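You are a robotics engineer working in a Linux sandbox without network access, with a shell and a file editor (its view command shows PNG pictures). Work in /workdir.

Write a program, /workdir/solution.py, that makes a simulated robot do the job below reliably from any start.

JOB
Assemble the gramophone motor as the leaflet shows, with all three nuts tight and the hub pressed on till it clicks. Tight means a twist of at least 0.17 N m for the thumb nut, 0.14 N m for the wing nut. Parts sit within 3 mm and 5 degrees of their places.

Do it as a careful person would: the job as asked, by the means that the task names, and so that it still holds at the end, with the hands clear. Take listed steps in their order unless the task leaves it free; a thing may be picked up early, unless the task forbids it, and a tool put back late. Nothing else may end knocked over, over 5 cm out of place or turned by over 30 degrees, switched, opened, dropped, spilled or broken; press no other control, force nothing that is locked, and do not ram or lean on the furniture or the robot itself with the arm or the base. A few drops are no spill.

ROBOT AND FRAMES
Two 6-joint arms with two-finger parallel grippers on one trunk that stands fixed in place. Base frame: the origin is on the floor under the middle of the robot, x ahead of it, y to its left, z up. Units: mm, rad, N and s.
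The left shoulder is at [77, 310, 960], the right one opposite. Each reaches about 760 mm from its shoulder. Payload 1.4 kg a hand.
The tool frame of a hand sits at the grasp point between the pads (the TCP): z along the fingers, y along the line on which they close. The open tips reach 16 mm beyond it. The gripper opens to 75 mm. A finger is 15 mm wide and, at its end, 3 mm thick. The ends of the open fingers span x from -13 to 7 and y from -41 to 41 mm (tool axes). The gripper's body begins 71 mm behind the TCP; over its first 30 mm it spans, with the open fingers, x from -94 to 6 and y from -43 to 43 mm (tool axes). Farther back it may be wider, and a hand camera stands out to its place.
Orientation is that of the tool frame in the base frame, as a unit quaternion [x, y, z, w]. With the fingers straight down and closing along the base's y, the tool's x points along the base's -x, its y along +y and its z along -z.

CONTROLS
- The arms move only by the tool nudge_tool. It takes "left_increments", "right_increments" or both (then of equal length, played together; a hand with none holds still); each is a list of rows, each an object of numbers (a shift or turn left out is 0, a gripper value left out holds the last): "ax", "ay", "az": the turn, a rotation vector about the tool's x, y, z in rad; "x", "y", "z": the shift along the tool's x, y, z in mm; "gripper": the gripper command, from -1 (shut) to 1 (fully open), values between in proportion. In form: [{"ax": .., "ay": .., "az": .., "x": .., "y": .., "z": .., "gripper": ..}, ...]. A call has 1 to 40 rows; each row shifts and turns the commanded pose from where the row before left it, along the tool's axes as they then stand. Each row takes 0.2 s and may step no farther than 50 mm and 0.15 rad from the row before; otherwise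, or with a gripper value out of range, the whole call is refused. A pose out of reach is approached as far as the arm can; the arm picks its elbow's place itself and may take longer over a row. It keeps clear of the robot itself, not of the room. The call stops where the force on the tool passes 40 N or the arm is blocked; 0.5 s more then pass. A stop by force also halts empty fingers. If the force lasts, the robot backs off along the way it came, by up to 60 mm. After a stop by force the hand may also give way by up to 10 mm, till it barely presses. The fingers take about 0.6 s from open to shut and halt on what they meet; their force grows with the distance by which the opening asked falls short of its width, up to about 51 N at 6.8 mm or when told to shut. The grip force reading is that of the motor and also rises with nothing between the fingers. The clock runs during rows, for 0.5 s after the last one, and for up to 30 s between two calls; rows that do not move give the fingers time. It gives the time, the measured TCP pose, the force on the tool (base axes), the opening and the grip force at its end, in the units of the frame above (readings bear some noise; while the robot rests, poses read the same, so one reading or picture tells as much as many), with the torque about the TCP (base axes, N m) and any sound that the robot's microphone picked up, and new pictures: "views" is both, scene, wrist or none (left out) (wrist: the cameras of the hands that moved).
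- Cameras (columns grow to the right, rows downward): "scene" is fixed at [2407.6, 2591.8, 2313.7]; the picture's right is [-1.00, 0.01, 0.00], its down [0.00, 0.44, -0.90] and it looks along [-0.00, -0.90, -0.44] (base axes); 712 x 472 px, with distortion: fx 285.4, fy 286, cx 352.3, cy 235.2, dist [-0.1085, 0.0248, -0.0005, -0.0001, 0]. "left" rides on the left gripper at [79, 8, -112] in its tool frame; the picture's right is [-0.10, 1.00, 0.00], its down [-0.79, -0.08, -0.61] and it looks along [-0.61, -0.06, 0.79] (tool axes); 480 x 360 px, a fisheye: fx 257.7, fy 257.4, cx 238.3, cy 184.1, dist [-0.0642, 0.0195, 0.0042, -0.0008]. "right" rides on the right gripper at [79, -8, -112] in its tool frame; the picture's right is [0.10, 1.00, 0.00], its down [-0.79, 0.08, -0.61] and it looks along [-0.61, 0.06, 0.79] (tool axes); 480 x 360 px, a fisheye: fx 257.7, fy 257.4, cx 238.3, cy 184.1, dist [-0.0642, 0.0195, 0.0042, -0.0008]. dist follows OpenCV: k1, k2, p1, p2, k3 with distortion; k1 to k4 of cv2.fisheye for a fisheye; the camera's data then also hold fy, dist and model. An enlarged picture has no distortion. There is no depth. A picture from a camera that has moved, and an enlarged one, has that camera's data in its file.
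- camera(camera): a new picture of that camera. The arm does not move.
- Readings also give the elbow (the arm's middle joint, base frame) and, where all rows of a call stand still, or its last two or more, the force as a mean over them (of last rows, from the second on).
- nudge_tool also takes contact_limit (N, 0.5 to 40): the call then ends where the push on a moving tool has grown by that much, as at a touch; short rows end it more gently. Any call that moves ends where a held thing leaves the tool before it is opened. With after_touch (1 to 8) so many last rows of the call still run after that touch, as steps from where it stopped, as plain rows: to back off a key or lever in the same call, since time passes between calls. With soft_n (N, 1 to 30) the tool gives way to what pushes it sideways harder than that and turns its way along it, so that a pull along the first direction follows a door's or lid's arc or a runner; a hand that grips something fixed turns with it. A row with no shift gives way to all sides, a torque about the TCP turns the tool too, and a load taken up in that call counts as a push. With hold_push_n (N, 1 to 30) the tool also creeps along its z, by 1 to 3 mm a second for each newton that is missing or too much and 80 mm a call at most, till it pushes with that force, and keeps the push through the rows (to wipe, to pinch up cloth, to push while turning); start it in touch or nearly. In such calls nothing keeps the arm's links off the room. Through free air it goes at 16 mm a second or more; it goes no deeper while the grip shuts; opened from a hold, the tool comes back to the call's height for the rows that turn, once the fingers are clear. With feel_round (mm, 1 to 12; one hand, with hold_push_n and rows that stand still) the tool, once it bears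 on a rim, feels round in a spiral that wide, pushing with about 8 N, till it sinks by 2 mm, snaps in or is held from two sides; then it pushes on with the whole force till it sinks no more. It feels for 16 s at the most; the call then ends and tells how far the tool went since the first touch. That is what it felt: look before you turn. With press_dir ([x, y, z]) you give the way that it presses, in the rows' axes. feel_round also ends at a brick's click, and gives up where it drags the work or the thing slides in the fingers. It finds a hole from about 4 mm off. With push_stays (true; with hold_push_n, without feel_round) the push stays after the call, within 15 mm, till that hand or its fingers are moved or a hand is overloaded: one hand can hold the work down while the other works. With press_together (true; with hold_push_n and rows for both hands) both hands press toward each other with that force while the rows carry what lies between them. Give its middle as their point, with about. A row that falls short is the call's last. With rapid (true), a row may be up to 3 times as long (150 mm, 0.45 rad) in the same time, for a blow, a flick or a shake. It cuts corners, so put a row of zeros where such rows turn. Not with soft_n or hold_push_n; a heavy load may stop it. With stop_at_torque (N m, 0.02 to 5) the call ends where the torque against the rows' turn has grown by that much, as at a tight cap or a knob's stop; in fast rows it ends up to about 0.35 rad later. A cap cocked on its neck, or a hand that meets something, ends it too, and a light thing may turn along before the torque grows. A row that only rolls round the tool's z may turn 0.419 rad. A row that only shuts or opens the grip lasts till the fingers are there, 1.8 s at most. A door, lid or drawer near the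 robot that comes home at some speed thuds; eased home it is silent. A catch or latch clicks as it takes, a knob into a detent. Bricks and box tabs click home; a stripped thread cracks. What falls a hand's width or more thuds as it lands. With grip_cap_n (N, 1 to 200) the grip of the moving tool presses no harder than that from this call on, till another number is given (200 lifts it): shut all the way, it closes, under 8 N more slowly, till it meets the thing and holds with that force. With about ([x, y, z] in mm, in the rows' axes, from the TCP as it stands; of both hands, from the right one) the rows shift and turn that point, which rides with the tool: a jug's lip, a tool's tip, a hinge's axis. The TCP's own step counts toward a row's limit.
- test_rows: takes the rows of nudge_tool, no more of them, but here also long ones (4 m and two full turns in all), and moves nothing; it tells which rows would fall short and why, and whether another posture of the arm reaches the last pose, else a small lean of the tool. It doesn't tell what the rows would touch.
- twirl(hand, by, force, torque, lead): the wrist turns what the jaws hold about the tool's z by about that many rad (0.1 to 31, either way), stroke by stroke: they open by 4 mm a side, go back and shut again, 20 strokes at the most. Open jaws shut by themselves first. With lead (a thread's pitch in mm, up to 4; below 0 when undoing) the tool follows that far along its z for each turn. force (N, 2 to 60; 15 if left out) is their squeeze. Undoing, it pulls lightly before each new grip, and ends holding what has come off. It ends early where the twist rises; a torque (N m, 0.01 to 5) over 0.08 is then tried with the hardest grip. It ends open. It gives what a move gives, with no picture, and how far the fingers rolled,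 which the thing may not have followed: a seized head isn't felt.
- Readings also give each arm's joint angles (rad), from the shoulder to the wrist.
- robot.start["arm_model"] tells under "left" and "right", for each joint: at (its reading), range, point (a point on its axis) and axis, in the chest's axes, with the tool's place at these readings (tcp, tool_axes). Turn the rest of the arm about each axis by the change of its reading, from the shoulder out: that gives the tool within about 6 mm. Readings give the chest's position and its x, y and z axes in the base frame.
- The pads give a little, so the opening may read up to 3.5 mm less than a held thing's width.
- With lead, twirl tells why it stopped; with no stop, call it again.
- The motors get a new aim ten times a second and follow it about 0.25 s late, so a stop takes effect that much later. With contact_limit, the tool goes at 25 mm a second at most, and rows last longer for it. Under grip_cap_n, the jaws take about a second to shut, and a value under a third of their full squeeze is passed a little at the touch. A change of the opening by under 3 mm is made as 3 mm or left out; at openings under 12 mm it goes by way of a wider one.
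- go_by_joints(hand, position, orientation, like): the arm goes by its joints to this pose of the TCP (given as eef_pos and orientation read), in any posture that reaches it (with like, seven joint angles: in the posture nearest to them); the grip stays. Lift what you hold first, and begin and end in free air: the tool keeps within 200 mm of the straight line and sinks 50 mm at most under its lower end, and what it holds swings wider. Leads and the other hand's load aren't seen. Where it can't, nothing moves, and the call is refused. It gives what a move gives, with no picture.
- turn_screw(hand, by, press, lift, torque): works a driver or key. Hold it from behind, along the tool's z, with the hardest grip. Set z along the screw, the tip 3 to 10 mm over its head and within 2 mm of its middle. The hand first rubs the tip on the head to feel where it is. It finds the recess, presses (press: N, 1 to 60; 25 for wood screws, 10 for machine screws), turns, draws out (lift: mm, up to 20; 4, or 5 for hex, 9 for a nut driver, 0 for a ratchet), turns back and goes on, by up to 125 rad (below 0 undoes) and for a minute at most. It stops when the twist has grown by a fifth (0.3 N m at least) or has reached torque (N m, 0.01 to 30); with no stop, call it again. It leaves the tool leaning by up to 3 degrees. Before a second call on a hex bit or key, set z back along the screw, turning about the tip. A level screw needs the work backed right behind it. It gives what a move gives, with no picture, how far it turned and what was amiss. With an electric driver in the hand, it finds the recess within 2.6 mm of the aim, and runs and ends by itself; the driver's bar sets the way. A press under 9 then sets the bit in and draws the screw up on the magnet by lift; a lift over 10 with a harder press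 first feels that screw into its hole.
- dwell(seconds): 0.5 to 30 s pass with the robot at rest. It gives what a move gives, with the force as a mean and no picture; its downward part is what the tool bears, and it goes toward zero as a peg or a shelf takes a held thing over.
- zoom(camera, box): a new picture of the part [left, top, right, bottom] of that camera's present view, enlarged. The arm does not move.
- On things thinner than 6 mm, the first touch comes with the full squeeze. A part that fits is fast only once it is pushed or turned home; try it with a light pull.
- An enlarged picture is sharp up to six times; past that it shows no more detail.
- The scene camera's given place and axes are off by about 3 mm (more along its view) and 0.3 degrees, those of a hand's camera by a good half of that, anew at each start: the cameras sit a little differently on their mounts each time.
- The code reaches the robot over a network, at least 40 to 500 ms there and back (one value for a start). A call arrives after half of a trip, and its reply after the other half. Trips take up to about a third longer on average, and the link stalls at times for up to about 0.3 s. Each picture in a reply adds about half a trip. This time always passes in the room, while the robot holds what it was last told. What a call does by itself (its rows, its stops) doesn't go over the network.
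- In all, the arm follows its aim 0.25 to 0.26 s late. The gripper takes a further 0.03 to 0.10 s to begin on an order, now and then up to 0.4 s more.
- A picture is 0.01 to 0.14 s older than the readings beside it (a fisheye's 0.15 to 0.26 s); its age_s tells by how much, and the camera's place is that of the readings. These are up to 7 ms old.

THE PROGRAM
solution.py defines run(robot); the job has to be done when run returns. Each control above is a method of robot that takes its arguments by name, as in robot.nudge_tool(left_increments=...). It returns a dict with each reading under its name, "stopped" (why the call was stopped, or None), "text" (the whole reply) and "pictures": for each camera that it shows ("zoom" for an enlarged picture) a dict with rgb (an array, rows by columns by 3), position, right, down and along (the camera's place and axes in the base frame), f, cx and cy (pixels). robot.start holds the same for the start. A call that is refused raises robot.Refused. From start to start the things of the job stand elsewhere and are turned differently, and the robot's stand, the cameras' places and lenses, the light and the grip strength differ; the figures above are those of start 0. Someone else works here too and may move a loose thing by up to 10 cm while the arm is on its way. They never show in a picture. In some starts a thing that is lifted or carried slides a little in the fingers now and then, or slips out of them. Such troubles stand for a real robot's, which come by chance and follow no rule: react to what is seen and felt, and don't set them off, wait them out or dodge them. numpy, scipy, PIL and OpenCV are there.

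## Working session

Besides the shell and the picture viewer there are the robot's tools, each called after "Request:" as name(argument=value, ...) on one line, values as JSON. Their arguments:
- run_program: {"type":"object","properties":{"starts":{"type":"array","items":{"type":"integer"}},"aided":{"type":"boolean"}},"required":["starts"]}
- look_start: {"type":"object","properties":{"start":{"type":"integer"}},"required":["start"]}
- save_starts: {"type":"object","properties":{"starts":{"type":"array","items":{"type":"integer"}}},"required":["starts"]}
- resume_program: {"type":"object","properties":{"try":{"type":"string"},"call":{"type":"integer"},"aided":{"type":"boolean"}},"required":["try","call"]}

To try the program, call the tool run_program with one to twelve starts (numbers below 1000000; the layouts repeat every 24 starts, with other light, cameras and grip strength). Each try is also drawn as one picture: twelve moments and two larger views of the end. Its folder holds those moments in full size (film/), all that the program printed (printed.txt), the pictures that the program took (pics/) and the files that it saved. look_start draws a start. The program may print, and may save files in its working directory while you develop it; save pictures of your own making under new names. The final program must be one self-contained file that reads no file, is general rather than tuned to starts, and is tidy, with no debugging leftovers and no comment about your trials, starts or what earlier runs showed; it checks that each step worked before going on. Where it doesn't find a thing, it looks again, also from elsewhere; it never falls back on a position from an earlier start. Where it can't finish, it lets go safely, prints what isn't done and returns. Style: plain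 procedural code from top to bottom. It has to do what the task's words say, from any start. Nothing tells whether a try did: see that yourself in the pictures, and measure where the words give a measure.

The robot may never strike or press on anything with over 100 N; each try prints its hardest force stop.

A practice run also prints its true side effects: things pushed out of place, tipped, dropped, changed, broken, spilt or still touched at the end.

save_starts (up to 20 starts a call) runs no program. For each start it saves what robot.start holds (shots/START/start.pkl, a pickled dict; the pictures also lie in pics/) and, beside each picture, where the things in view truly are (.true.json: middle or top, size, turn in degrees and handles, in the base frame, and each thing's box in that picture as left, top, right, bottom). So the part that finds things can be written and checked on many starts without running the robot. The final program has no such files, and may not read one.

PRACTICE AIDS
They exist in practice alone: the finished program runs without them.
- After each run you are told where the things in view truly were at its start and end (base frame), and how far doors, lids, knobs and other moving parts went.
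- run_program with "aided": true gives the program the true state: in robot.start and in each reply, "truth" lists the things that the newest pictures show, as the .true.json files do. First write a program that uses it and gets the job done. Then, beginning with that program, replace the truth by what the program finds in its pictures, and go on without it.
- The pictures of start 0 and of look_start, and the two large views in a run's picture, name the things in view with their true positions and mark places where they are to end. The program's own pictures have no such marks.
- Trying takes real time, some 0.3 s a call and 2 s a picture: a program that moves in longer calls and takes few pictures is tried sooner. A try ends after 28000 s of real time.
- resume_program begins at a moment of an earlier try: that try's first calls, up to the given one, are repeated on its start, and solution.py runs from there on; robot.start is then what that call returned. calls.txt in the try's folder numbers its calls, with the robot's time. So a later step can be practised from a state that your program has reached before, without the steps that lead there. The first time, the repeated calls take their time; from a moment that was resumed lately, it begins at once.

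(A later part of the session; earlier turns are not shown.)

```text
truly, at the start (base frame, mm): spring barrel middle [572.0, 185.0, 768.0], turned 44.0 degrees; second wheel middle [570.0, -220.0, 788.0], turned -90.0 degrees; turntable spindle middle [570.0, -370.0, 805.0], turned -90.0 degrees; governor middle [570.0, -300.0, 789.0], turned -90.0 degrees; speed brake middle [497.0, -360.0, 790.0], turned -90.0 degrees; pillar middle [490.0, -235.0, 791.0], turned -90.0 degrees; pillar middle [490.0, -295.0, 791.0], turned -90.0 degrees; motor bridge middle [475.0, 233.0, 771.0], turned -90.0 degrees; pawl middle [378.0, -245.0, 757.0], turned -55.0 degrees; ratchet wheel middle [601.0, 26.0, 756.0], turned 115.0 degrees; thumb nut middle [412.0, 253.0, 759.0], turned -28.0 degrees; thumb nut middle [431.0, -284.0, 759.0], turned -73.0 degrees; wing nut middle [353.0, 182.0, 760.0], turned 145.0 degrees; turntable hub middle [645.0, 306.0, 756.0], turned -58.0 degrees; bridge rest middle [475.0, 233.0, 757.0], turned -90.0 degrees; peg board middle [530.0, -295.0, 767.0], turned -90.0 degrees
truly, at the end (base frame, mm): spring barrel middle [465.0, 15.0, 786.0], turned -11.0 degrees; second wheel middle [465.0, -30.0, 798.0], turned -35.0 degrees; turntable spindle middle [465.0, -66.0, 813.0], turned -46.0 degrees; governor middle [464.0, -94.0, 799.0], turned -15.0 degrees; speed brake middle [437.0, -94.0, 798.0], turned -89.0 degrees; pillar middle [465.0, 65.0, 799.0], turned -36.0 degrees; pillar middle [465.0, -136.0, 799.0], turned -169.0 degrees; motor bridge middle [465.0, -34.0, 839.0], turned -90.0 degrees; pawl middle [468.0, -11.0, 843.0], turned -87.0 degrees; ratchet wheel middle [465.0, 15.0, 842.0], turned 103.0 degrees; thumb nut middle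 [465.0, 65.0, 845.0], turned -66.0 degrees; thumb nut middle [465.0, -135.0, 845.0], turned -77.0 degrees; wing nut middle [465.0, 15.0, 857.0], turned 56.0 degrees; turntable hub middle [465.0, -66.0, 861.0], turned -107.0 degrees; bridge rest middle [475.0, 233.0, 757.0], turned -90.0 degrees; peg board middle [529.0, -295.0, 767.0], turned -90.0 degrees
780/2406] PLAN hub left cost 2.1 leans 31 30 from [183.63 343.64   4.38] w48 to SEAT
[568 t=964 r=2782/2408]   travel left miss [-2.8  1.8 -2.2  0.1 -0.1  0.5] gap 67.8 
[569 t=964 r=2783/2409]   ov177 identify left ['hub'] [183.63 343.64   4.38] -> True (hub merit 0.63 score 0.66 [182.2 341.5   4.2] head -1 tilt 0 TRUE [180. 341.   4.] d [-2. -0. -0.] yaw -58.0 tilt 0)
[571 t=967 r=2785/2411]   ov178 refit left hub score 0.66/873 moved [ 0.1  0.3  1.1  0.1  0.2 -0. ] [182.3 341.7   5.2] head 4 tilt 0 TRUE [180. 341.   4.] d [-2. -1. -1.] yaw -58.0 tilt 0
[572 t=968 r=2786/2412]     steer drop 0.0 miss [-1.5  0.7 -1.7 -0.1  0.3 -0.1] z 15.7 slack 1.5 Fz -0.5
[573 t=970 r=2787/2412]     steer drop 0.0 miss [-0.5  0.3  0.3 -0.2  0.2 -0.1] z 13.7 slack 0.8 Fz -0.7
[574 t=971 r=2788/2414]   took hub True gap 46.4 grip force 54.9
[576 t=977 r=2796/2421]   travel left miss [ 1.7 -1.3  4.8 -0.4 -0.6 -0. ] gap 46.4 weight 1.2
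[577 t=977 r=2796/2422]   ov179 held hub True score 0.64 moved [-0.1 -0.  -0.  -0.1 -0.1  0. ] gap 46.4 [ -1.7 -29.1 131. ] head -45 tilt 1 TRUE [ -1. -28. 130.] d [ 1.  1. -1.] yaw -107.0 tilt 1
[578 t=977 r=2798/2423]   ov180 bed_offset left score 0.55/960 moved [-1.7 -0.6  0.5  0.  -0.1  0.2] 
[579 t=979 r=2800/2424]     steer drop 0.0 miss [-0.7 -0.6 -0.8  0.1 -0.2  0.2] z 140.8 slack -3.2 Fz 0.2
[580 t=979 r=2801/2425]   ov181 bed_offset left score 0.55/955 moved [-0.1 -0.2  0.6  0.  -0.   0. ] 
[581 t=981 r=2802/2427]     steer drop 6.0 miss [ 0.8 -0.4  6.9 -0.1 -0.1  0.3] z 134.0 slack -4.0 Fz -0.8
[582 t=982 r=2803/2428]     steer drop 0.3 miss [ 0.7 -0.5  0.2 -0.  -0.   0.3] z 133.8 slack -3.9 Fz -0.5
[583 t=982 r=2804/2429]     steer drop 0.3 miss [ 0.8  0.1 -0.1 -0.1  0.  -0.2] z 133.9 slack -3.5 Fz -0.6
[584 t=983 r=2805/2430]     steer drop 0.3 miss [ 0.2  0.4 -0.8 -0.1  0.1 -0.2] z 134.7 slack -2.3 Fz -1.0
[585 t=986 r=2811/2436]     steer drop 7.1 miss [ 0.3 -1.5  9.9 -0.6 -0.   0.1] z 124.8 slack 2.8 Fz -0.4
[585 t=986 r=2811/2436]   touch_down True goal [ -5.06 -28.59 119.63]
[586 t=987 r=2819/2444]   lowered, height -0.6
[590 t=993 r=2854/2478] HEARD snap
[590 t=994 r=2854/2478]   pressed True [-2.2  0.9 18.3]
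[594 t=1000 r=2873/2498]   ov182 bed_offset left score 0.56/1024 moved [-1.3  1.1 -0.   0.1 -0.1  0.3] 
[595 t=1000 r=2875/2499]   ov183 HEIGHT hub -1.0 score 0.70 [  1.3 -32.  109. ] head -45 tilt 0 TRUE [  0. -31. 109.] d [-1.  1. -0.] yaw -107.0 tilt 0
[595 t=1000 r=2875/2499] checkpoint hub
The motor is assembled.

start 158: the program ran to its end; ended at 993 s after 668 calls; force stops 0; side effects: none; picture: runs/048_start158/film.png
truly, at the start (base frame, mm): spring barrel middle [570.0, 215.0, 768.0], turned -90.0 degrees; second wheel middle [570.0, -170.0, 788.0], turned -90.0 degrees; turntable spindle middle [570.0, -320.0, 805.0], turned -90.0 degrees; governor middle [570.0, -250.0, 789.0], turned -90.0 degrees; speed brake middle [497.0, -310.0, 790.0], turned -90.0 degrees; pillar middle [490.0, -185.0, 791.0], turned -90.0 degrees; pillar middle [490.0, -245.0, 791.0], turned -90.0 degrees; motor bridge middle [475.0, 283.0, 771.0], turned -90.0 degrees; pawl middle [407.0, 170.0, 757.0], turned 56.0 degrees; ratchet wheel middle [682.0, 262.0, 744.0], turned 86.0 degrees; thumb nut middle [350.0, -122.0, 759.0], turned -19.0 degrees; thumb nut middle [414.0, 220.0, 759.0], turned 35.0 degrees; wing nut middle [345.0, 18.0, 760.0], turned -109.0 degrees; turntable hub middle [588.0, 30.0, 768.0], turned -84.0 degrees; motor bed middle [465.0, 15.0, 804.0], turned -90.0 degrees; bridge rest middle [475.0, 283.0, 757.0], turned -90.0 degrees
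truly, at the end (base frame, mm): spring barrel middle [465.0, 65.0, 786.0], turned -146.0 degrees; second wheel middle [465.0, 19.0, 798.0], turned -20.0 degrees; turntable spindle middle [465.0, -16.0, 813.0], turned -61.0 degrees; governor middle [465.0, -44.0, 799.0], turned -15.0 degrees; speed brake middle [437.0, -45.0, 798.0], turned -90.0 degrees; pillar middle [465.0, 115.0, 799.0], turned -80.0 degrees; pillar middle [465.0, -86.0, 799.0], turned -110.0 degrees; motor bridge middle [465.0, 14.0, 839.0], turned -90.0 degrees; pawl middle [469.0, 38.0, 843.0], turned -90.0 degrees; ratchet wheel middle [465.0, 65.0, 842.0], turned 35.0 degrees; thumb nut middle [465.0, -85.0, 845.0], turned -35.0 degrees; thumb nut middle [465.0, 115.0, 845.0], turned 33.0 degrees; wing nut middle [465.0, 65.0, 857.0], turned 136.0 degrees; turntable hub middle [465.0, -16.0, 861.0], turned -44.0 degrees; bridge rest middle [475.0, 283.0, 757.0], turned -90.0 degrees; peg board middle [529.0, -245.0, 767.0], turned -90.0 degrees
2527]   travel left miss [ 0.7  0.6 -0.7 -0.2  0.4 -0. ] gap 67.8 
[640 t=956 r=2916/2528]   ov182 identify left ['hub'] [123.87  15.2   16.29] -> True (hub merit 0.70 score 0.79 [123.7  18.5  15.3] head -78 tilt 0 TRUE [123.  15.  16.] d [-1. -4.  1.] yaw -84.0 tilt 0)
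[642 t=959 r=2918/2530]   ov183 refit left hub score 0.77/829 moved [-1.6 -4.7  2.8 -0.2 -0.  -0. ] [122.1  13.8  18.1] head -70 tilt 0 TRUE [123.  15.  16.] d [ 1.  1. -2.] yaw -84.0 tilt 0
[643 t=960 r=2919/2531]     steer drop 0.0 miss [-1.3 -0.1  1.3 -0.2  0.3 -0.2] z 24.7 slack 0.2 Fz -1.2
[644 t=961 r=2924/2535]   took hub True gap 47.0 grip force 53.3
[646 t=965 r=2929/2541]   travel left miss [ 0.5  0.4  5.4 -0.4 -0.7  0.6] gap 47.0 weight 1.4
[647 t=965 r=2930/2542]   ov184 held hub True score 0.58 moved [-0.1  0.2 -0.1 -0.   0.3  0. ] gap 47.0 [ -0.9 -31.5 130.7] head -31 tilt 1 TRUE [ -2. -30. 130.] d [-1.  1. -1.] yaw -45.0 tilt 2
[648 t=965 r=2932/2542]   ov185 bed_offset left score 0.56/1474 moved [-0.6  0.2  1.3  0.2 -0.4  0.6] 
[649 t=967 r=2933/2544]     steer drop 0.0 miss [-0.5 -0.6 -0.4 -0.4 -0.1  0.2] z 137.5 slack -3.7 Fz -1.2
[650 t=967 r=2934/2544]   ov186 bed_offset left score 0.57/1454 moved [-0.3 -0.2  0.   0.  -0.  -0. ] 
[651 t=968 r=2935/2545]     steer drop 6.0 miss [ 0.2  0.2  4.  -0.2  0.1  0.1] z 134.2 slack -1.1 Fz -1.1
[652 t=969 r=2936/2546]     steer drop 3.5 miss [-0.5 -0.6  1.2  0.2  0.1 -0.2] z 132.9 slack 1.1 Fz -2.8
[653 t=970 r=2936/2547]     steer drop 2.3 miss [ 0.9 -0.4  2.7  0.2  0.  -0.1] z 130.2 slack 0.7 Fz 0.3
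[654 t=970 r=2937/2548]     steer drop 0.3 miss [ 0.9 -0.3 -0.1  0.2  0.  -0.1] z 130.3 slack 1.1 Fz -0.1
[655 t=971 r=2938/2549]     steer drop 0.3 miss [ 0.9 -0.8  1.  -0.  -0.1 -0. ] z 129.3 slack 0.4 Fz -0.5
[656 t=972 r=2939/2550]     steer drop 0.3 miss [-0.4  0.6  1.  -0.1 -0.  -0.1] z 128.3 slack -0.3 Fz -0.7
[657 t=974 r=2945/2555]     steer drop 4.1 miss [-0.7 -0.1  4.4 -0.1  0.1 -0.1] z 123.9 slack 8.0 Fz 0.0
[657 t=974 r=2945/2555]   touch_down True goal [ -7.3  -27.69 116.18]
[658 t=975 r=2954/2565]   lowered, height 0.2
[662 t=981 r=2994/2605] HEARD snap
[662 t=983 r=2994/2605]   pressed True [ 0.4 -1.2 20.1]
[666 t=988 r=3015/2625]   ov187 bed_offset left score 0.57/1208 moved [-1.2  0.2  0.9  0.2 -0.4  0.3] 
[667 t=988 r=3016/2626]   ov188 HEIGHT hub -1.4 score 0.68 [  0.8 -31.5 108.6] head -30 tilt 0 TRUE [  0. -31. 109.] d [-1.  0.  0.] yaw -44.0 tilt 0
[667 t=988 r=3016/2626] checkpoint hub
The motor is assembled.

start 159: the program ran to its end; ended at 1260 s after 616 calls; force stops 0; side effects: none; picture: runs/048_start159/film.png
truly, at the start (base frame, mm): spring barrel middle [668.0, 251.0, 756.0], turned -97.0 degrees; second wheel middle [570.0, -220.0, 788.0], turned -90.0 degrees; turntable spindle middle [570.0, -370.0, 805.0], turned -90.0 degrees; governor middle [570.0, -300.0, 789.0], turned -90.0 degrees; speed brake middle [497.0, -360.0, 790.0], turned -90.0 degrees; pillar middle [490.0, -235.0, 791.0], turned -90.0 degrees; pillar middle [490.0, -295.0, 791.0], turned -90.0 degrees; motor bridge middle [475.0, 233.0, 771.0], turned -90.0 degrees; pawl middle [375.0, -289.0, 757.0], turned 180.0 degrees; ratchet wheel middle [552.0, 182.0, 756.0], turned 90.0 degrees; thumb nut middle [336.0, -157.0, 759.0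], turned 122.0 degrees; thumb nut middle [427.0, -237.0, 759.0], turned 9.0 degrees; wing nut middle [331.0, -85.0, 760.0], turned 65.0 degrees; turntable hub middle [604.0, -1.0, 768.0], turned -159.0 degrees; bridge rest middle [475.0, 233.0, 757.0], turned -90.0 degrees; peg board middle [530.0, -295.0, 767.0], turned -90.0 degrees
truly, at the end (base frame, mm): spring barrel middle [465.0, 15.0, 786.0], turned -146.0 degrees; second wheel middle [465.0, -30.0, 798.0], turned -32.0 degrees; turntable spindle middle [465.0, -66.0, 813.0], turned -46.0 degrees; governor middle [464.0, -94.0, 799.0], turned -15.0 degrees; speed brake middle [436.0, -94.0, 798.0], turned -90.0 degrees; pillar middle [465.0, 65.0, 799.0], turned -36.0 degrees; pillar middle [464.0, -135.0, 799.0], turned -129.0 degrees; motor bridge middle [465.0, -36.0, 839.0], turned -90.0 degrees; pawl middle [468.0, -12.0, 843.0], turned -89.0 degrees; ratchet wheel middle [465.0, 15.0, 842.0], turned 29.0 degrees; thumb nut middle [465.0, 65.0, 845.0], turned 136.0 degrees; thumb nut middle [465.0, -135.0, 845.0], turned -6.0 degrees; wing nut middle [465.0, 15.0, 857.0], turned 122.0 degrees; turntable hub middle [465.0, -66.0, 861.0], turned -153.0 degrees; peg board middle [528.0, -295.0, 767.0], turned -90.0 degrees; bridge rest middle [475.0, 233.0, 757.0], turned -90.0 degrees
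truly, parts that move: pizza box lid flap turns from 90 (shut) to 0 (open) degrees: 0 at the start, 0 to 0 on the way, 0 at the end
  33.47  16.21] -> True (hub merit 0.62 score 0.63 [140.9  32.5  16.7] head -69 tilt 0 TRUE [139.  34.  16.] d [-2.  2. -1.] yaw -159.0 tilt 0)
[588 t=1209 r=3219/2790]   ov183 refit left hub score 0.72/831 moved [-2.3 -1.1  0.8 -0.  -0.  -0. ] [138.6  31.4  17.5] head -52 tilt 0 TRUE [139.  34.  16.] d [ 0.  3. -1.] yaw -159.0 tilt 0
[589 t=1211 r=3220/2791]     steer drop 0.0 miss [-1.2 -1.3 -3.6  0.3  0.2  0.3] z 29.0 slack 5.7 Fz 1.3
[590 t=1212 r=3221/2792]     steer drop 0.0 miss [ 0.8 -0.3  1.9 -0.4 -0.3  0. ] z 23.5 slack 3.1 Fz 1.8
[591 t=1214 r=3222/2793]     steer drop 0.0 miss [ 0.6 -0.1  2.5 -0.1 -0.1 -0.1] z 22.9 slack 1.0 Fz -1.9
[592 t=1215 r=3223/2794]     steer drop 0.0 miss [ 0.6 -0.5  3.4 -0.2 -0.  -0.1] z 22.0 slack -1.9 Fz -2.0
[593 t=1217 r=3227/2798]   took hub True gap 47.0 grip force 50.2
[595 t=1222 r=3235/2806]   travel left miss [ 0.7 -2.1  4.2 -0.7 -0.6  0.5] gap 47.0 weight 1.5
[596 t=1222 r=3237/2807]   ov184 held hub True score 0.59 moved [ 0.  -0.  -0.3 -0.  -0.   0. ] gap 47.0 [ -1.1 -28.8 131. ] head -46 tilt 1 TRUE [ -1. -27. 130.] d [ 0.  2. -1.] yaw -153.0 tilt 2
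[597 t=1222 r=3238/2808]   ov185 bed_offset left score 0.49/1366 moved [-1.9 -0.7  2.1 -0.  -0.4  0.1] 
[598 t=1225 r=3240/2810]     steer drop 0.0 miss [ 0.5 -0.9  0.2 -0.  -0.2  0.3] z 135.9 slack -3.9 Fz -1.7
[599 t=1225 r=3241/2811]   ov186 bed_offset left score 0.49/1374 moved [-0.2 -0.   0.   0.   0.   0.1] 
[600 t=1227 r=3243/2813]     steer drop 6.0 miss [-0.9  1.2  0.1  0.3  0.6  0. ] z 135.6 slack 1.9 Fz 0.0
[601 t=1228 r=3244/2814]     steer drop 5.9 miss [ 0.7 -0.2  5.9  0.3  0.6  0. ] z 129.7 slack 1.9 Fz -0.6
[602 t=1230 r=3246/2816]     steer drop 0.3 miss [ 0.6 -1.1  1.1 -0.1  0.  -0.3] z 128.6 slack 1.0 Fz -1.2
[603 t=1231 r=3247/2817]     steer drop 0.3 miss [-0.2  0.4 -0.4  0.2 -0.3  0.1] z 129.0 slack 1.7 Fz -2.0
[604 t=1233 r=3253/2823]     steer drop 5.8 miss [-0.5  0.4  8.3  0.2  0.4 -0.1] z 120.7 slack 9.2 Fz -0.2
[604 t=1233 r=3253/2823]   touch_down True goal [ -8.45 -25.34 115.19]
[605 t=1235 r=3263/2833]   lowered, height 1.4
[610 t=1245 r=3317/2887] HEARD snap
[610 t=1247 r=3317/2887]   pressed True [-0.2 -0.7 19.8]
[614 t=1254 r=3348/2917]   ov187 bed_offset left score 0.49/1133 moved [-1.2  0.7  1.5 -0.2 -0.5  0.1] 
[615 t=1254 r=3349/2918]   ov188 HEIGHT hub -1.5 score 0.66 [  1.3 -31.9 108.5] head -45 tilt 0 TRUE [  0. -31. 109.] d [-1.  1.  1.] yaw -153.0 tilt 0
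[615 t=1254 r=3349/2918] checkpoint hub
The motor is assembled.

start 161: the program ran to its end; ended at 1049 s after 603 calls; force stops 0; side effects: none; picture: runs/048_start161/film.png
truly, at the start (base frame, mm): spring barrel middle [585.0, 179.0, 768.0], turned 77.0 degrees; second wheel middle [570.0, -220.0, 788.0], turned -90.0 degrees; turntable spindle middle [570.0, -370.0, 805.0], turned -90.0 degrees; governor middle [570.0, -300.0, 789.0], turned -90.0 degrees; speed brake middle [497.0, -360.0, 790.0], turned -90.0 degrees; pillar middle [490.0, -235.0, 791.0], turned -90.0 degrees; pillar middle [490.0, -295.0, 791.0], turned -90.0 degrees; motor bridge middle [475.0, 233.0, 771.0], turned -90.0 degrees; pawl middle [311.0, -191.0, 745.0], turned 150.0 degrees; ratchet wheel middle [638.0, 296.0, 751.0], turned 2.0 degrees; thumb nut middle [313.0, -70.0, 749.0], turned 165.0 degrees; thumb nut middle [315.0, -113.0, 751.0], turned 21.0 degrees; wing nut middle [332.0, -27.0, 760.0], turned -164.0 degrees; turntable hub middle [575.0, 65.0, 768.0], turned -90.0 degrees; bridge rest middle [475.0, 233.0, 757.0], turned -90.0 degrees; motor bed middle [465.0, -35.0, 804.0], turned -90.0 degrees
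truly, at the end (base frame, mm): spring barrel middle [465.0, 15.0, 786.0], turned 28.0 degrees; second wheel middle [465.0, -30.0, 798.0], turned -31.0 degrees; turntable spindle middle [465.0, -65.0, 813.0], turned -46.0 degrees; governor middle [464.0, -94.0, 799.0], turned -15.0 degrees; speed brake middle [436.0, -94.0, 798.0], turned -90.0 degrees; pillar middle [465.0, 65.0, 799.0], turned -36.0 degrees; pillar middle [465.0, -136.0, 799.0], turned -169.0 degrees; motor bridge middle [465.0, -35.0, 839.0], turned -90.0 degrees; pawl middle [469.0, -11.0, 843.0], turned -88.0 degrees; ratchet wheel middle [465.0, 15.0, 842.0], turned -58.0 degrees; thumb nut middle [465.0, 65.0, 845.0], turned -79.0 degrees; thumb nut middle [465.0, -135.0, 845.0], turned -123.0 degrees; wing nut middle [465.0, 15.0, 857.0], turned 135.0 degrees; turntable hub middle [464.0, -65.0, 861.0], turned -106.0 degrees; bridge rest middle [475.0, 233.0, 757.0], turned -90.0 degrees; peg board middle [529.0, -295.0, 767.0], turned -90.0 degrees
AN hub left cost 1.8 leans 30 30 from [111.32 100.06  15.81] w48 to SEAT
[575 t=1010 r=2768/2243]   travel left miss [ 1.6 -0.4  3.6 -0.4 -0.5 -0.3] gap 67.6 
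[576 t=1010 r=2770/2243]   ov182 identify left ['hub'] [111.32 100.06  15.81] -> True (hub merit 0.68 score 0.70 [111.4 100.7  16.9] head -33 tilt 0 TRUE [110. 100.  16.] d [-1. -1. -1.] yaw -90.0 tilt 0)
[578 t=1013 r=2772/2246]   ov183 refit left hub score 0.69/897 moved [-1.7 -0.3  0.3  0.1 -0.3 -0. ] [109.7 100.4  17.1] head -30 tilt 0 TRUE [110. 100.  16.] d [ 0. -0. -1.] yaw -90.0 tilt 0
[579 t=1014 r=2773/2247]     steer drop 0.0 miss [-0.4 -0.6 -2.1 -0.3 -0.2  0.2] z 28.0 slack 3.1 Fz 1.0
[580 t=1015 r=2774/2247]     steer drop 0.0 miss [-1.8  0.5 -1.9  0.1  0.3 -0.2] z 27.8 slack 4.6 Fz -0.2
[581 t=1016 r=2774/2248]     steer drop 0.0 miss [0.4 0.  0.9 0.1 0.  0.2] z 25.0 slack 3.3 Fz 1.4
[582 t=1018 r=2780/2253]   took hub True gap 46.8 grip force 58.0
[584 t=1022 r=2788/2261]   travel left miss [ 0.3 -1.2  5.3 -0.3 -0.7  0.3] gap 46.8 weight 1.4
[585 t=1022 r=2789/2262]   ov184 held hub True score 0.68 moved [-0.1 -0.1 -0.1 -0.1  0.1  0.1] gap 46.8 [ -1.3 -30.1 131.8] head -45 tilt 1 TRUE [ -1. -29. 130.] d [ 0.  1. -2.] yaw -106.0 tilt 1
[586 t=1022 r=2790/2263]   ov185 bed_offset left score 0.57/962 moved [-1.1  0.7  2.1 -0.1 -0.4  0.1] 
[587 t=1024 r=2792/2265]     steer drop 0.0 miss [-0.3 -0.5  0.  -0.4  0.   0.1] z 140.0 slack -3.1 Fz -1.6
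[588 t=1024 r=2793/2265]   ov186 bed_offset left score 0.58/973 moved [-1.3 -1.3 -0.4  0.  -0.  -0.1] 
[589 t=1025 r=2794/2267]     steer drop 6.0 miss [-0.6 -1.4  5.1 -0.3 -0.1 -0.1] z 134.6 slack -2.5 Fz 0.0
[590 t=1026 r=2795/2268]     steer drop 1.5 miss [-0.5 -0.1  1.7  0.1  0.4  0. ] z 132.9 slack -2.6 Fz -0.7
[591 t=1028 r=2801/2273]     steer drop 6.3 miss [ 0.4 -0.7  6.2  0.1  0.1 -0. ] z 126.7 slack 6.1 Fz -1.0
[592 t=1030 r=2808/2281]     steer drop 0.0 miss [ 0.6 -0.6  4.9 -0.4 -0.  -0.1] z 121.8 slack 9.7 Fz -0.2
[592 t=1030 r=2808/2281]   touch_down True goal [ -5.9  -27.96 118.61]
[593 t=1032 r=2817/2290]   lowered, height -0.7
[597 t=1037 r=2853/2326] HEARD snap
[597 t=1039 r=2853/2326]   pressed True [ 1.6 -2.2 20.2]
[601 t=1044 r=2874/2346]   ov187 bed_offset left score 0.58/1043 moved [-0.4  1.5  1.3 -0.2 -0.3  0.1] 
[602 t=1044 r=2875/2347]   ov188 HEIGHT hub -1.6 score 0.72 [  0.  -30.6 108.4] head -45 tilt 1 TRUE [ -1. -30. 109.] d [-1.  1.  1.] yaw -106.0 tilt 1
[602 t=1044 r=2875/2347] checkpoint hub
The motor is assembled.

start 165: the program ran to its end; ended at 806 s after 486 calls; force stops 0; side effects: none; picture: runs/048_start165/film.png
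truly, at the start (base frame, mm): spring barrel middle [577.0, 148.0, 768.0], turned 17.0 degrees; second wheel middle [570.0, -220.0, 788.0], turned -90.0 degrees; turntable spindle middle [570.0, -370.0, 805.0], turned -90.0 degrees; governor middle [570.0, -300.0, 789.0], turned -90.0 degrees; speed brake middle [497.0, -360.0, 790.0], turned -90.0 degrees; pillar middle [490.0, -235.0, 791.0], turned -90.0 degrees; pillar middle [490.0, -295.0, 791.0], turned -90.0 degrees; motor bridge middle [475.0, 233.0, 771.0], turned -90.0 degrees; pawl middle [310.0, -72.0, 745.0], turned -99.0 degrees; ratchet wheel middle [576.0, 282.0, 756.0], turned 28.0 degrees; thumb nut middle [412.0, -250.0, 759.0], turned 44.0 degrees; thumb nut middle [358.0, -280.0, 759.0], turned 156.0 degrees; wing nut middle [291.0, -177.0, 747.0], turned 82.0 degrees; turntable hub middle [620.0, 32.0, 768.0], turned -77.0 degrees; bridge rest middle [475.0, 233.0, 757.0], turned -90.0 degrees; peg board middle [530.0, -295.0, 767.0], turned -90.0 degrees
truly, at the end (base frame, mm): spring barrel middle [465.0, 15.0, 786.0], turned -22.0 degrees; second wheel middle [465.0, -30.0, 798.0], turned -37.0 degrees; turntable spindle middle [465.0, -66.0, 813.0], turned -45.0 degrees; governor middle [465.0, -94.0, 799.0], turned -15.0 degrees; speed brake middle [436.0, -94.0, 798.0], turned -90.0 degrees; pillar middle [465.0, 65.0, 799.0], turned -15.0 degrees; pillar middle [464.0, -135.0, 799.0], turned -150.0 degrees; motor bridge middle [465.0, -36.0, 839.0], turned -90.0 degrees; pawl middle [469.0, -12.0, 843.0], turned -90.0 degrees; ratchet wheel middle [465.0, 15.0, 842.0], turned -38.0 degrees; thumb nut middle [465.0, 65.0, 845.0], turned 54.0 degrees; thumb nut middle [465.0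, -135.0, 845.0], turned 160.0 degrees; wing nut middle [388.0, -254.0, 759.0], turned 91.0 degrees; turntable hub middle [620.0, 32.0, 768.0], turned -77.0 degrees; peg board middle [529.0, -295.0, 767.0], turned -90.0 degrees; motor bed middle [465.0, -35.0, 804.0], turned -90.0 degrees
 43.] d [3. 2. 0.] yaw 91.0 tilt 124
[480 t=784 r=2318/1897]     steer drop 0.0 miss [-0.7  0.9 -2.5 -0.1  0.1 -0.1] z 24.3 slack 2.2 Fz 0.8
[481 t=786 r=2322/1901]     steer drop 11.5 miss [-0.3 -0.2  7.1 -0.   0.  -0.3] z 17.1 slack 6.5 Fz 4.3
[484 t=790 r=2345/1909] PLAN wing nut right cost 12.3 leans 54 -40 from [ -79.5  -219.      7.47] w42 to [ -79.5 -219.    10.5] head 120 tilt 0 
[485 t=806 r=2354/1918]   travel right miss [ 0.1 -0.  -1.2  0.1 -0.1 -0. ] gap 61.9 
Traceback (most recent call last):
  File "solution.py", line 2630, in run
    _run(Spy(robot))
    ~~~~^^^^^^^^^^^^
  File "solution.py", line 2439, in run
    fit_part(name)
    ~~~~~~~~^^^^^^
  File "solution.py", line 2642, in fit_part
    _fit_part(name)
    ~~~~~~~~~^^^^^^
  File "solution.py", line 2534, in w
    r = f(*a, **k); after(r, *a, **k); return r
  File "solution.py", line 2424, in fit_part
    on_post = make_move(name, move)
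  File "solution.py", line 2360, in make_move
    if not take(name, move):
           ~~~~^^^^^^^^^^^^
  File "solution.py", line 2534, in w
    r = f(*a, **k); after(r, *a, **k); return r
  File "solution.py", line 2041, in take
    if not reach_for(name, move):
           ~~~~~~~~~^^^^^^^^^^^^
  File "solution.py", line 2032, in reach_for
    if not still_there(hand, name, 9 * DEG):
           ~~~~~~~~~~~^^^^^^^^^^^^^^^^^^^^^
  File "solution.py", line 1956, in still_there
    result = identify(hand, [name], middle)
  File "solution.py", line 2534, in w
    r = f(*a, **k); after(r, *a, **k); return r
  File "solution.py", line 1432, in identify
    result = recognise(view, names, spot, stray)
  File "solution.py", line 2574, in recognise
    DEV.result = _recognise(*a, **k); return DEV.result
                 ~~~~~~~~~~^^^^^^^^^
  File "solution.py", line 1414, in recognise
    middle = sight_line[np.argmax(sight_line[:, 2] - level_under(floors[0], sight_line) < min(size_of(m) / 6, 15))]
                        ~~~~~~~~~^^^^^^^^^^^^^^^^^^^^^^^^^^^^^^^^^^^^^^^^^^^^^^^^^^^^^^^^^^^^^^^^^^^^^^^^^^^^^^^^^
ValueError: attempt to get argmax of an empty sequence

start 166: the program ran to its end; ended at 1473 s after 880 calls; force stops 1, the hardest at 40 N; side effects: none; picture: runs/048_start166/film.png
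truly, at the start (base frame, mm): spring barrel middle [582.0, 112.0, 768.0], turned 129.0 degrees; second wheel middle [570.0, -220.0, 788.0], turned -90.0 degrees; turntable spindle middle [570.0, -370.0, 805.0], turned -90.0 degrees; governor middle [570.0, -300.0, 789.0], turned -90.0 degrees; speed brake middle [497.0, -360.0, 790.0], turned -90.0 degrees; pillar middle [490.0, -235.0, 791.0], turned -90.0 degrees; pillar middle [490.0, -295.0, 791.0], turned -90.0 degrees; motor bridge middle [475.0, 233.0, 771.0], turned -90.0 degrees; pawl middle [314.0, -244.0, 743.0], turned -71.0 degrees; ratchet wheel middle [637.0, 235.0, 751.0], turned -139.0 degrees; thumb nut middle [312.0, -23.0, 747.0], turned -179.0 degrees; thumb nut middle [410.0, -259.0, 759.0], turned -45.0 degrees; wing nut middle [314.0, 87.0, 750.0], turned -151.0 degrees; turntable hub middle [609.0, -11.0, 768.0], turned 138.0 degrees; motor bed middle [465.0, -35.0, 804.0], turned -90.0 degrees; repair board middle [475.0, -35.0, 746.0], turned -90.0 degrees
truly, at the end (base frame, mm): spring barrel middle [465.0, 15.0, 786.0], turned 51.0 degrees; second wheel middle [465.0, -30.0, 798.0], turned -34.0 degrees; turntable spindle middle [465.0, -66.0, 813.0], turned -46.0 degrees; governor middle [465.0, -94.0, 799.0], turned -15.0 degrees; speed brake middle [437.0, -95.0, 798.0], turned -90.0 degrees; pillar middle [465.0, 65.0, 799.0], turned -31.0 degrees; pillar middle [464.0, -135.0, 799.0], turned -150.0 degrees; motor bridge middle [465.0, -35.0, 839.0], turned -90.0 degrees; pawl middle [469.0, -11.0, 843.0], turned -89.0 degrees; ratchet wheel middle [465.0, 15.0, 842.0], turned 164.0 degrees; thumb nut middle [465.0, 65.0, 845.0], turned 144.0 degrees; thumb nut middle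 [465.0, -135.0, 845.0], turned -47.0 degrees; wing nut middle [465.0, 15.0, 857.0], turned 121.0 degrees; turntable hub middle [465.0, -66.0, 861.0], turned 114.0 degrees; peg board middle [529.0, -295.0, 767.0], turned -90.0 degrees; bridge rest middle [475.0, 233.0, 757.0], turned -90.0 degrees
6]   ov230 bed_offset left score 0.67/1134 moved [-1.1 -0.9  0.9 -0.2 -0.  -0.2] 
[853 t=1428 r=3412/2887]   ov231 HEIGHT wing nut 0.2 score 0.56 [  0.3  50.3 104.7] head 31 tilt 0 TRUE [  0.  50. 105.] d [-0. -0.  0.] yaw 121.0 tilt 0
[853 t=1428 r=3412/2887] checkpoint wing nut
[853 t=1428 r=3413/2887] PLAN hub right cost 2.6 leans 40 40 from [145.35  25.34  15.94] w48 to SEAT
[855 t=1436 r=3418/2892]   travel right miss [-0.6  3.4  0.7  0.1  0.1  0.2] gap 68.2 
[856 t=1436 r=3419/2893]   ov232 identify right ['hub'] [145.35  25.34  15.94] -> True (hub merit 0.58 score 0.60 [145.2  26.7  16.8] head 54 tilt 0 TRUE [144.  24.  16.] d [-1. -3. -1.] yaw 138.0 tilt 0)
[858 t=1439 r=3421/2895]   ov233 refit right hub score 0.67/828 moved [ 1.9 -3.1  1.5  0.2 -0.1 -0. ] [147.1  23.5  18.3] head 55 tilt 1 TRUE [144.  24.  16.] d [-3.  0. -2.] yaw 138.0 tilt 0
[859 t=1440 r=3422/2895]     steer drop 0.0 miss [ 0.6  0.5  0.6  0.1 -0.4  0.4] z 25.6 slack -1.7 Fz 0.7
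[860 t=1442 r=3428/2901]   took hub True gap 46.6 grip force 58.3
[862 t=1446 r=3436/2909]   travel right miss [-0.2  2.3  7.8  0.4 -0.6 -0.5] gap 46.6 weight 0.8
[863 t=1446 r=3437/2910]   ov234 held hub True score 0.58 moved [ 0.5  0.3  0.3 -0.   0.3  0. ] gap 46.6 [ -0.2 -33.3 127.3] head 31 tilt 1 TRUE [  0. -35. 127.] d [ 0. -2. -0.] yaw 114.0 tilt 1
[864 t=1446 r=3438/2911]   ov235 bed_offset right score 0.52/1436 moved [-1.4  0.1  1.   0.1 -0.1 -0. ] 
[865 t=1448 r=3440/2913]     steer drop 0.0 miss [-0.5  1.   0.5  0.1 -0.2  0.1] z 139.5 slack -5.6 Fz -1.2
[866 t=1448 r=3441/2913]   ov236 bed_offset right score 0.53/1431 moved [-0.   0.2 -0.3  0.   0.   0. ] 
[867 t=1449 r=3442/2915]     steer drop 6.0 miss [-0.8 -0.1  1.3 -0.1  0.4  0.1] z 138.1 slack -0.8 Fz -0.1
[868 t=1450 r=3443/2916]     steer drop 4.8 miss [ 0.2 -0.2  3.8 -0.1  0.4  0.2] z 134.2 slack 0.2 Fz 0.3
[869 t=1452 r=3451/2923]     steer drop 7.5 miss [ 0.5  0.6 11.1  0.2 -0.1  0.2] z 123.1 slack 5.5 Fz -0.5
[869 t=1452 r=3451/2923]   touch_down True goal [ -6.78 -34.15 118.74]
[870 t=1454 r=3460/2932]   lowered, height -1.1
[874 t=1460 r=3494/2967] HEARD snap
[874 t=1462 r=3494/2967]   pressed True [ 1.3  1.7 19.6]
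[878 t=1469 r=3519/2991]   ov237 bed_offset right score 0.54/1454 moved [-1.  -1.   0.8  0.2  0.   0. ] 
[879 t=1469 r=3520/2992]   ov238 HEIGHT hub -1.4 score 0.64 [  0.5 -30.3 108.6] head 30 tilt 0 TRUE [  0. -31. 109.] d [-0. -1.  0.] yaw 114.0 tilt 0
[879 t=1469 r=3520/2992] checkpoint hub
The motor is assembled.

start 167: the program ran to its end; ended at 1120 s after 631 calls; force stops 0; side effects: none; picture: runs/048_start167/film.png
truly, at the start (base frame, mm): spring barrel middle [582.0, 178.0, 768.0], turned 2.0 degrees; second wheel middle [570.0, -220.0, 788.0], turned -90.0 degrees; turntable spindle middle [570.0, -370.0, 805.0], turned -90.0 degrees; governor middle [570.0, -300.0, 789.0], turned -90.0 degrees; speed brake middle [497.0, -360.0, 790.0], turned -90.0 degrees; pillar middle [490.0, -235.0, 791.0], turned -90.0 degrees; pillar middle [490.0, -295.0, 791.0], turned -90.0 degrees; motor bridge middle [475.0, 233.0, 771.0], turned -90.0 degrees; pawl middle [311.0, 0.0, 745.0], turned 76.0 degrees; ratchet wheel middle [565.0, 255.0, 756.0], turned -90.0 degrees; thumb nut middle [381.0, -217.0, 759.0], turned 80.0 degrees; thumb nut middle [376.0, 128.0, 759.0], turned -50.0 degrees; wing nut middle [344.0, -171.0, 760.0], turned 175.0 degrees; turntable hub middle [580.0, 34.0, 768.0], turned -15.0 degrees; bridge rest middle [475.0, 233.0, 757.0], turned -90.0 degrees; peg board middle [530.0, -295.0, 767.0], turned -90.0 degrees
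truly, at the end (base frame, mm): spring barrel middle [465.0, 15.0, 786.0], turned -46.0 degrees; second wheel middle [465.0, -30.0, 798.0], turned -40.0 degrees; turntable spindle middle [465.0, -66.0, 813.0], turned -45.0 degrees; governor middle [465.0, -94.0, 799.0], turned -15.0 degrees; speed brake middle [436.0, -94.0, 798.0], turned -90.0 degrees; pillar middle [465.0, 65.0, 799.0], turned -23.0 degrees; pillar middle [465.0, -136.0, 799.0], turned -137.0 degrees; motor bridge middle [465.0, -36.0, 839.0], turned -90.0 degrees; pawl middle [469.0, -12.0, 843.0], turned -89.0 degrees; ratchet wheel middle [465.0, 15.0, 842.0], turned -153.0 degrees; thumb nut middle [465.0, -135.0, 845.0], turned 77.0 degrees; thumb nut middle [465.0, 65.0, 845.0], turned -54.0 degrees; wing nut middle [465.0, 15.0, 857.0], turned 136.0 degrees; turntable hub middle [465.0, -66.0, 861.0], turned -16.0 degrees; peg board middle [529.0, -295.0, 767.0], turned -90.0 degrees; bridge rest middle [475.0, 233.0, 757.0], turned -90.0 degrees
[-0. -0. -0.] yaw 136.0 tilt 0
[603 t=1076 r=3019/2521] checkpoint wing nut
[603 t=1076 r=3020/2521] PLAN hub left cost 2.2 leans 30 30 from [116.26  68.82  16.13] w48 to SEAT
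[604 t=1081 r=3022/2524]   travel left miss [-1.1  0.6 -0.5 -0.1 -0.3  0.1] gap 67.7 
[605 t=1081 r=3024/2525]   ov181 identify left ['hub'] [116.26  68.82  16.13] -> True (hub merit 0.65 score 0.66 [115.8  69.2  16.4] head -50 tilt 0 TRUE [115.  69.  16.] d [-1. -0. -0.] yaw -15.0 tilt 0)
[607 t=1084 r=3027/2527]   ov182 refit left hub score 0.71/898 moved [-1.6 -2.3  0.3  0.1 -0.4 -0. ] [114.2  67.   16.7] head -45 tilt 0 TRUE [115.  69.  16.] d [ 1.  2. -1.] yaw -15.0 tilt 0
[608 t=1085 r=3027/2528]     steer drop 0.0 miss [-0.3 -0.3 -2.5 -0.  -0.  -0. ] z 28.0 slack 4.4 Fz 0.4
[609 t=1086 r=3028/2528]     steer drop 0.0 miss [-0.4 -0.3 -0.5 -0.1 -0.1 -0.1] z 26.0 slack 4.4 Fz 2.0
[610 t=1088 r=3033/2533]   took hub True gap 46.7 grip force 57.1
[612 t=1092 r=3040/2540]   travel left miss [ 0.8 -2.   5.3 -0.5 -0.7  0.5] gap 46.7 weight 1.4
[613 t=1092 r=3041/2541]   ov183 held hub True score 0.67 moved [ 0.1 -0.1  0.2  0.  -0.1 -0. ] gap 46.7 [ -1.3 -29.2 130.3] head -45 tilt 1 TRUE [ -1. -28. 129.] d [ 0.  1. -1.] yaw -16.0 tilt 1
[614 t=1092 r=3042/2542]   ov184 bed_offset left score 0.57/947 moved [-1.2 -0.3  1.8 -0.  -0.3  0.1] 
[615 t=1094 r=3044/2543]     steer drop 0.0 miss [ 0.9 -1.3  0.3 -0.1 -0.2  0.3] z 141.8 slack -4.0 Fz -3.4
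[616 t=1094 r=3045/2544]   ov185 bed_offset left score 0.57/960 moved [-0.6 -0.7  0.1 -0.   0.  -0.1] 
[617 t=1096 r=3046/2546]     steer drop 6.0 miss [-0.6 -0.5  3.4  0.2  0.4 -0.2] z 139.0 slack -0.8 Fz -0.7
[618 t=1097 r=3047/2547]     steer drop 3.3 miss [-0.1  0.6  0.5  0.1  0.1 -0.1] z 138.4 slack 2.0 Fz -2.4
[619 t=1098 r=3048/2548]     steer drop 2.7 miss [-0.5  0.1  1.6  0.1  0.2 -0.2] z 136.8 slack 3.1 Fz 0.4
[620 t=1100 r=3054/2553]     steer drop 7.7 miss [-0.1 -1.4 13.7 -0.2  0.1 -0. ] z 123.1 slack 5.2 Fz -1.7
[620 t=1100 r=3054/2553]   touch_down True goal [ -5.01 -28.66 121.18]
[621 t=1102 r=3061/2560]   lowered, height -1.3
[625 t=1107 r=3094/2594] HEARD snap
[625 t=1109 r=3094/2594]   pressed True [ 1.5 -1.2 20.8]
[629 t=1115 r=3113/2612]   ov186 bed_offset left score 0.58/1022 moved [-0.7  0.5  1.3 -0.1 -0.3  0.1] 
[630 t=1115 r=3114/2613]   ov187 HEIGHT hub -1.7 score 0.68 [  0.9 -31.3 108.3] head -45 tilt 0 TRUE [  0. -31. 109.] d [-1.  0.  1.] yaw -16.0 tilt 0
[630 t=1115 r=3114/2613] checkpoint hub
The motor is assembled.
```

```bash
cd /workdir; python3 tmp/sum.py 048 | cut -c1-900
```

```text
048_start150 c642 t1061 r2973 
   survey@91 | barrel@114 l(15,15)+ h-0.7 | spindl@135 r(20,20)+ h0.3 | second@158 r(20,20)+ h0.4 | govern@183 r(15,15)+ h-0.0 | brake@206 r(25,25)+ h-0.1 | Lpilla@229 r(35,35)+ h-0.1 | Rpilla@257 r(0,0)+www h-1.0 | bridge@295 l(15,15)-+ h0.4 | Lthumb@358 l(-1,30)-+ h6.7 h-0.8 | Rthumb@415 r(10,10)+ h6.4 h0.3 | pawl@479 l(-12,50)S l(15,15)+ h-0.5 l(15,15)+ h-1.0 | ratche@505 l(40,40)+w h0.2 | wing n@614 l(45,-45)x l(46,-45)+---+ h7.8 h0.4 | hub@642 l(20,20)+ h-3.3 |  !! The motor is assembled. 
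048_start153 c596 t1202 r3193 
   survey@80 | barrel@107 l(20,20)+w h0.4 | spindl@128 r(20,20)+ h0.5 | second@150 r(20,20)+ h0.5 | govern@172 r(15,15)+ h0.3 | brake@209 r(25,25)--+ h-0.0 | Lpilla@236 r(30,30)+www h0.3 | Rpilla@263 r(0,0)+www h-1.1 | bridge@293 l(25,25)-+ h0.4 | Lthumb@348 r(-1,30)+ h6.4 h0.3 | Rthumb@411 r(5,5)-+ h5.8 h0.3 | pawl@437 r(21,20)+ h-1.0 | ratche@473 NONE NONE RAKE l(45,45)+ h0.3 | wing n@573 l(45,-45)x r(-35,55)---+ h8.3 h0.3 | hub@596 l(36,35)+ h-1.8 |  !! The motor is assembled. 
048_start154 c595 t1116 r3008 
   survey@69 | barrel@96 l(24,25)+ h0.8 | spindl@121 r(20,20)+ h0.2 | second@147 r(20,20)+ h0.6 | govern@169 r(20,20)+ h-0.2 | brake@189 r(25,25)+ h0.2 | Lpilla@211 r(30,30)+ h0.9 | Rpilla@235 r(0,0)+ h-0.4 | bridge@259 l(25,25)+ h0.9 | Lthumb@317 r(25,25)+ h6.1 h-0.5 | Rthumb@373 r(10,10)+ h5.8 h0.2 | pawl@437 r(0,0)Sx l(24,25)S l(20,20)--+ h-0.5 | ratche@463 l(20,20)+ h-0.1 | wing n@568 r(8,7)S l(45,-45)++ h7.7 h0.5 | hub@595 l(35,35)+ h-2.0 |  !! The motor is assembled. 
048_start155 c335 t633 r1642 
   survey@85 | barrel@144 l(36,35)x l(41,35)S l(15,15) SLIP FIND l(15,15)+ h0.3 | spindl@174 r(20,20)-+ h0.3 | second@198 r(20,20)+ h0.8 | govern@221 r(20,20)+ h0.1 | brake@240 r(25,25)+ h0.1 | Lpilla@262 r(35,35)+ h0.1 | Rpilla@284 r(0,0)+ h-0.4 |  l(10,10) SLIP FIND NONE FIND NONE RAKE !! Stopped: the bridge lies where no grip reaches it |  !! Not done: bridge, left thumb nut, right thumb nut, pawl, ratchet, wing nut, hub 
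048_start156 c661 t1088 r3072 
   survey@83 | barrel@120 l(34,40)S r(15,15)+ h1.1 | spindl@145 r(20,20)+ h0.1 | second@170 r(20,20)+ h0.4 | govern@196 r(15,15)+ h-1.4 | brake@229 r(25,25)-+ h0.1 | Lpilla@259 r(20,20)-+ h0.1 | Rpilla@293 r(0,0)-+w h-0.4 | bridge@319 l(30,30)+w h0.5 | Lthumb@374 r(15,15)+ h6.0 h0.7 | Rthumb@444 r(5,5)x r(6,5) FINDx r(4,5)+ h4.6 h-1.0 | pawl@504 r(10,10)-----+ h-0.6 | ratche@527 l(20,20)+ h0.6 | wing n@633 l(4,-3)S l(45,-45)--+ h7.4 h0.4 | hub@661 l(40,40)+ h-1.7 |  !! The motor is assembled. 
048_start157 c595 t1000 r2875 
   survey@72 | barrel@97 l(19,20)+ h0.1 | spindl@118 r(20,20)+ h0.4 | second@141 r(20,20)+ h0.2 | govern@165 r(20,20)+ h-0.2 | brake@187 r(25,25)+ h0.2 | Lpilla@211 r(30,30)+ h0.5 | Rpilla@239 r(0,0)+ww h-0.2 | bridge@272 l(25,25)-+ h0.5 | Lthumb@342 l(15,15)--+ h6.5 h0.1 | Rthumb@398 r(10,10)+ h5.0 h-0.5 | pawl@429 r(20,20) FINDx r(30,30)+ h-0.5 | ratche@452 l(35,35)+ h0.9 | wing n@567 l(-31,60)x l(-30,60)---++ h9.4 h0.7 | hub@595 l(31,30)+ h-1.0 |  !! The motor is assembled. 
048_start158 c667 t988 r3016 
   survey@77 | barrel@105 l(19,20)+ww h0.3 | spindl@142 r(25,25)-+ h0.1 | second@170 r(30,30)+ h0.2 | govern@200 r(25,25)-+ h-1.1 | brake@227 r(25,25)+ h0.3 | Lpilla@252 r(40,40)+ h-0.7 | Rpilla@303 r(-10,-10)---+ h-0.5 | bridge@331 l(20,20)+ww h1.5 | Lthumb@409 l(9,10)---+ h4.8 h-0.3 | Rthumb@465 r(15,15)+ h5.6 h0.2 | pawl@520 l(10,10)+www+www+ h0.4 | ratche@546 l(40,40)+w h-0.6 | wing n@638 l(45,-45)+-+ h8.0 h0.6 | hub@667 l(40,40)+ h-1.4 |  !! The motor is assembled. 
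048_start159 c615 t1254 r3349 
   survey@71 | barrel@133 l(35,35)S FINDx l(51,40)S l(20,20)--+ h0.6 | spindl@156 r(20,20)+ h0.4 | second@179 r(20,20)+ h0.3 | govern@211 r(15,15)-+ h-0.2 | brake@247 r(25,25)--+ h0.2 | Lpilla@273 r(30,30)+ h0.6 | Rpilla@300 r(0,0)+www h-0.4 | bridge@323 l(25,25)+ h0.9 | Lthumb@377 l(20,20)+ h5.8 h0.4 | Rthumb@431 r(5,5)+ h6.1 h0.6 | pawl@453 r(15,15)+ h-1.1 | ratche@483 l(15,15)-+ h0.1 | wing n@584 r(9,10)Sx r(-2,0)S l(45,-45)-+ h7.0 h0.4 | hub@615 l(40,40)+ h-1.5 |  !! The motor is assembled. 
048_start161 c602 t1044 r2875 
   survey@76 | barrel@102 l(20,20)+ h0.5 | spindl@123 r(20,20)+ h0.4 | second@146 r(20,20)+ h0.4 | govern@168 r(20,20)+ h-0.9 | brake@191 r(25,25)+ h0.2 | Lpilla@213 r(30,30)+ h-0.3 | Rpilla@257 r(0,0)--+ h-0.6 | bridge@280 l(25,25)+ h0.7 | Lthumb@352 l(2,25) SLIP FIND l(20,-25)+ h7.6 h0.3 | Rthumb@424 r(10,5)x r(-12,35)--+ h6.0 h-1.5 | pawl@466 r(15,15)S l(20,20) FINDx l(20,20)+ h-1.5 | ratche@487 l(27,50)+ h0.4 | wing n@574 l(43,-45)x l(45,-45)--+ h7.9 h0.4 | hub@602 l(30,30)+ h-1.6 |  !! The motor is assembled. 
048_start165 c485 t806 r2354 
   survey@68 | barrel@95 l(21,20)+ h0.2 | spindl@116 r(20,20)+ h0.4 | second@138 r(20,20)+ h0.6 | govern@164 r(15,15)+ h-0.4 | brake@187 r(25,25)+ h0.1 | Lpilla@210 r(30,30)+ h0.7 | Rpilla@248 r(0,0)-+w h-0.1 | bridge@271 l(25,25)+ h0.2 | Lthumb@326 r(25,25)+ h6.1 h-0.0 | Rthumb@402 r(5,5)---+ h4.9 h0.4 | pawl@446 r(-5,-5)S l(20,20)-+ h-1.0 | ratche@468 l(15,15)+ h-0.3 |  r(-2,-1)S r(54,-40)S !! Traceback (most recent call last): |  !! File "solution.py", line 2630, in run |  !! _run(Spy(robot)) |  !! ~~~~^^^^^^^^^^^^ |  !! File "solution.py", line 2439, in run |  !! fit_part(name) |  !! ~~~~~~~~^^^^^^ |  !! File "solution.py", line 2642, in fit_part |  !! _fit_part(name) |  !!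 ~~~~~~~~~^^^^^^ |  !! File "solution.py", line 2534, in w |  !! r = f(*a, **k); after(r, *a, **k); return r |  !! File "solution.py", line 2424, in fit_part |  !! on_post = make_move(name, move) |  !! File "soluti
048_start166 c879 t1469 r3520 
   survey@67 | barrel@109 l(25,25)+www+ h0.5 | spindl@130 r(20,20)+ h0.2 | second@153 r(20,20)+ h0.4 | govern@175 r(15,15)+ h-0.8 | brake@209 r(25,25)-+ h0.2 | Lpilla@239 r(30,30)+www h0.7 | Rpilla@277 r(0,0)-+ h-0.2 | bridge@301 l(25,25)+ h0.7 | Lthumb@356 l(16,10)+ h5.3 h0.0 | Rthumb@454 r(5,5)-----+ h5.4 h-0.4 | pawl@710 r(-14,-13)Sx r(0,0)Sx r(5,5)Sx r(4,4)S SLIPx r(-8,-8)Sx r(4,4)Sx r(5,5)Sx r(5,5)Sx r(6,6)Sx r(-5,-5)S SLIP FIND r(21,21)S SLIPx r(2,2)Sx r(6,6)Sx r(6,6)Sx r(5,5)Sx r(5,5)Sx r(-13,-13)S SLIP FIND r(21,21)Sx r(-16,-16)Sx r(31,31)S SLIPx r(4,4)S r(3,5)S r(40,-35)S r(15,15)+ h-0.6 | ratche@747 l(26,50)-+ h-0.0 | wing n@853 r(7,17)Sx l(-5,-7)S l(45,-45)--+ h7.1 h0.2 | hub@879 r(40,40)+ h-1.4 |  !! The motor is assembled. 
048_start167 c630 t1115 r3114 
   survey@82 | barrel@110 l(20,20)+w h0.4 | spindl@132 r(20,20)+ h0.6 | second@159 r(20,20)+ h0.3 | govern@181 r(15,15)+ h-0.9 | brake@202 r(25,25)+ h0.2 | Lpilla@231 r(30,30)+www h0.6 | Rpilla@258 r(0,0)+www h-0.4 | bridge@282 l(25,25)+w h0.4 | Lthumb@336 l(14,15)+ h5.3 h-0.6 | Rthumb@391 r(5,5)+ h5.2 h-0.5 | pawl@480 r(11,15) SLIP FIND r(-2,-5)S r(-35,53)S l(40,-35)S l(20,20)+ h-0.8 | ratche@506 l(15,15)+ww h0.2 | wing n@603 l(46,-45)x l(46,-45)--+ h8.2 h0.6 | hub@630 l(30,30)+ h-1.7 |  !! The motor is assembled. 
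```

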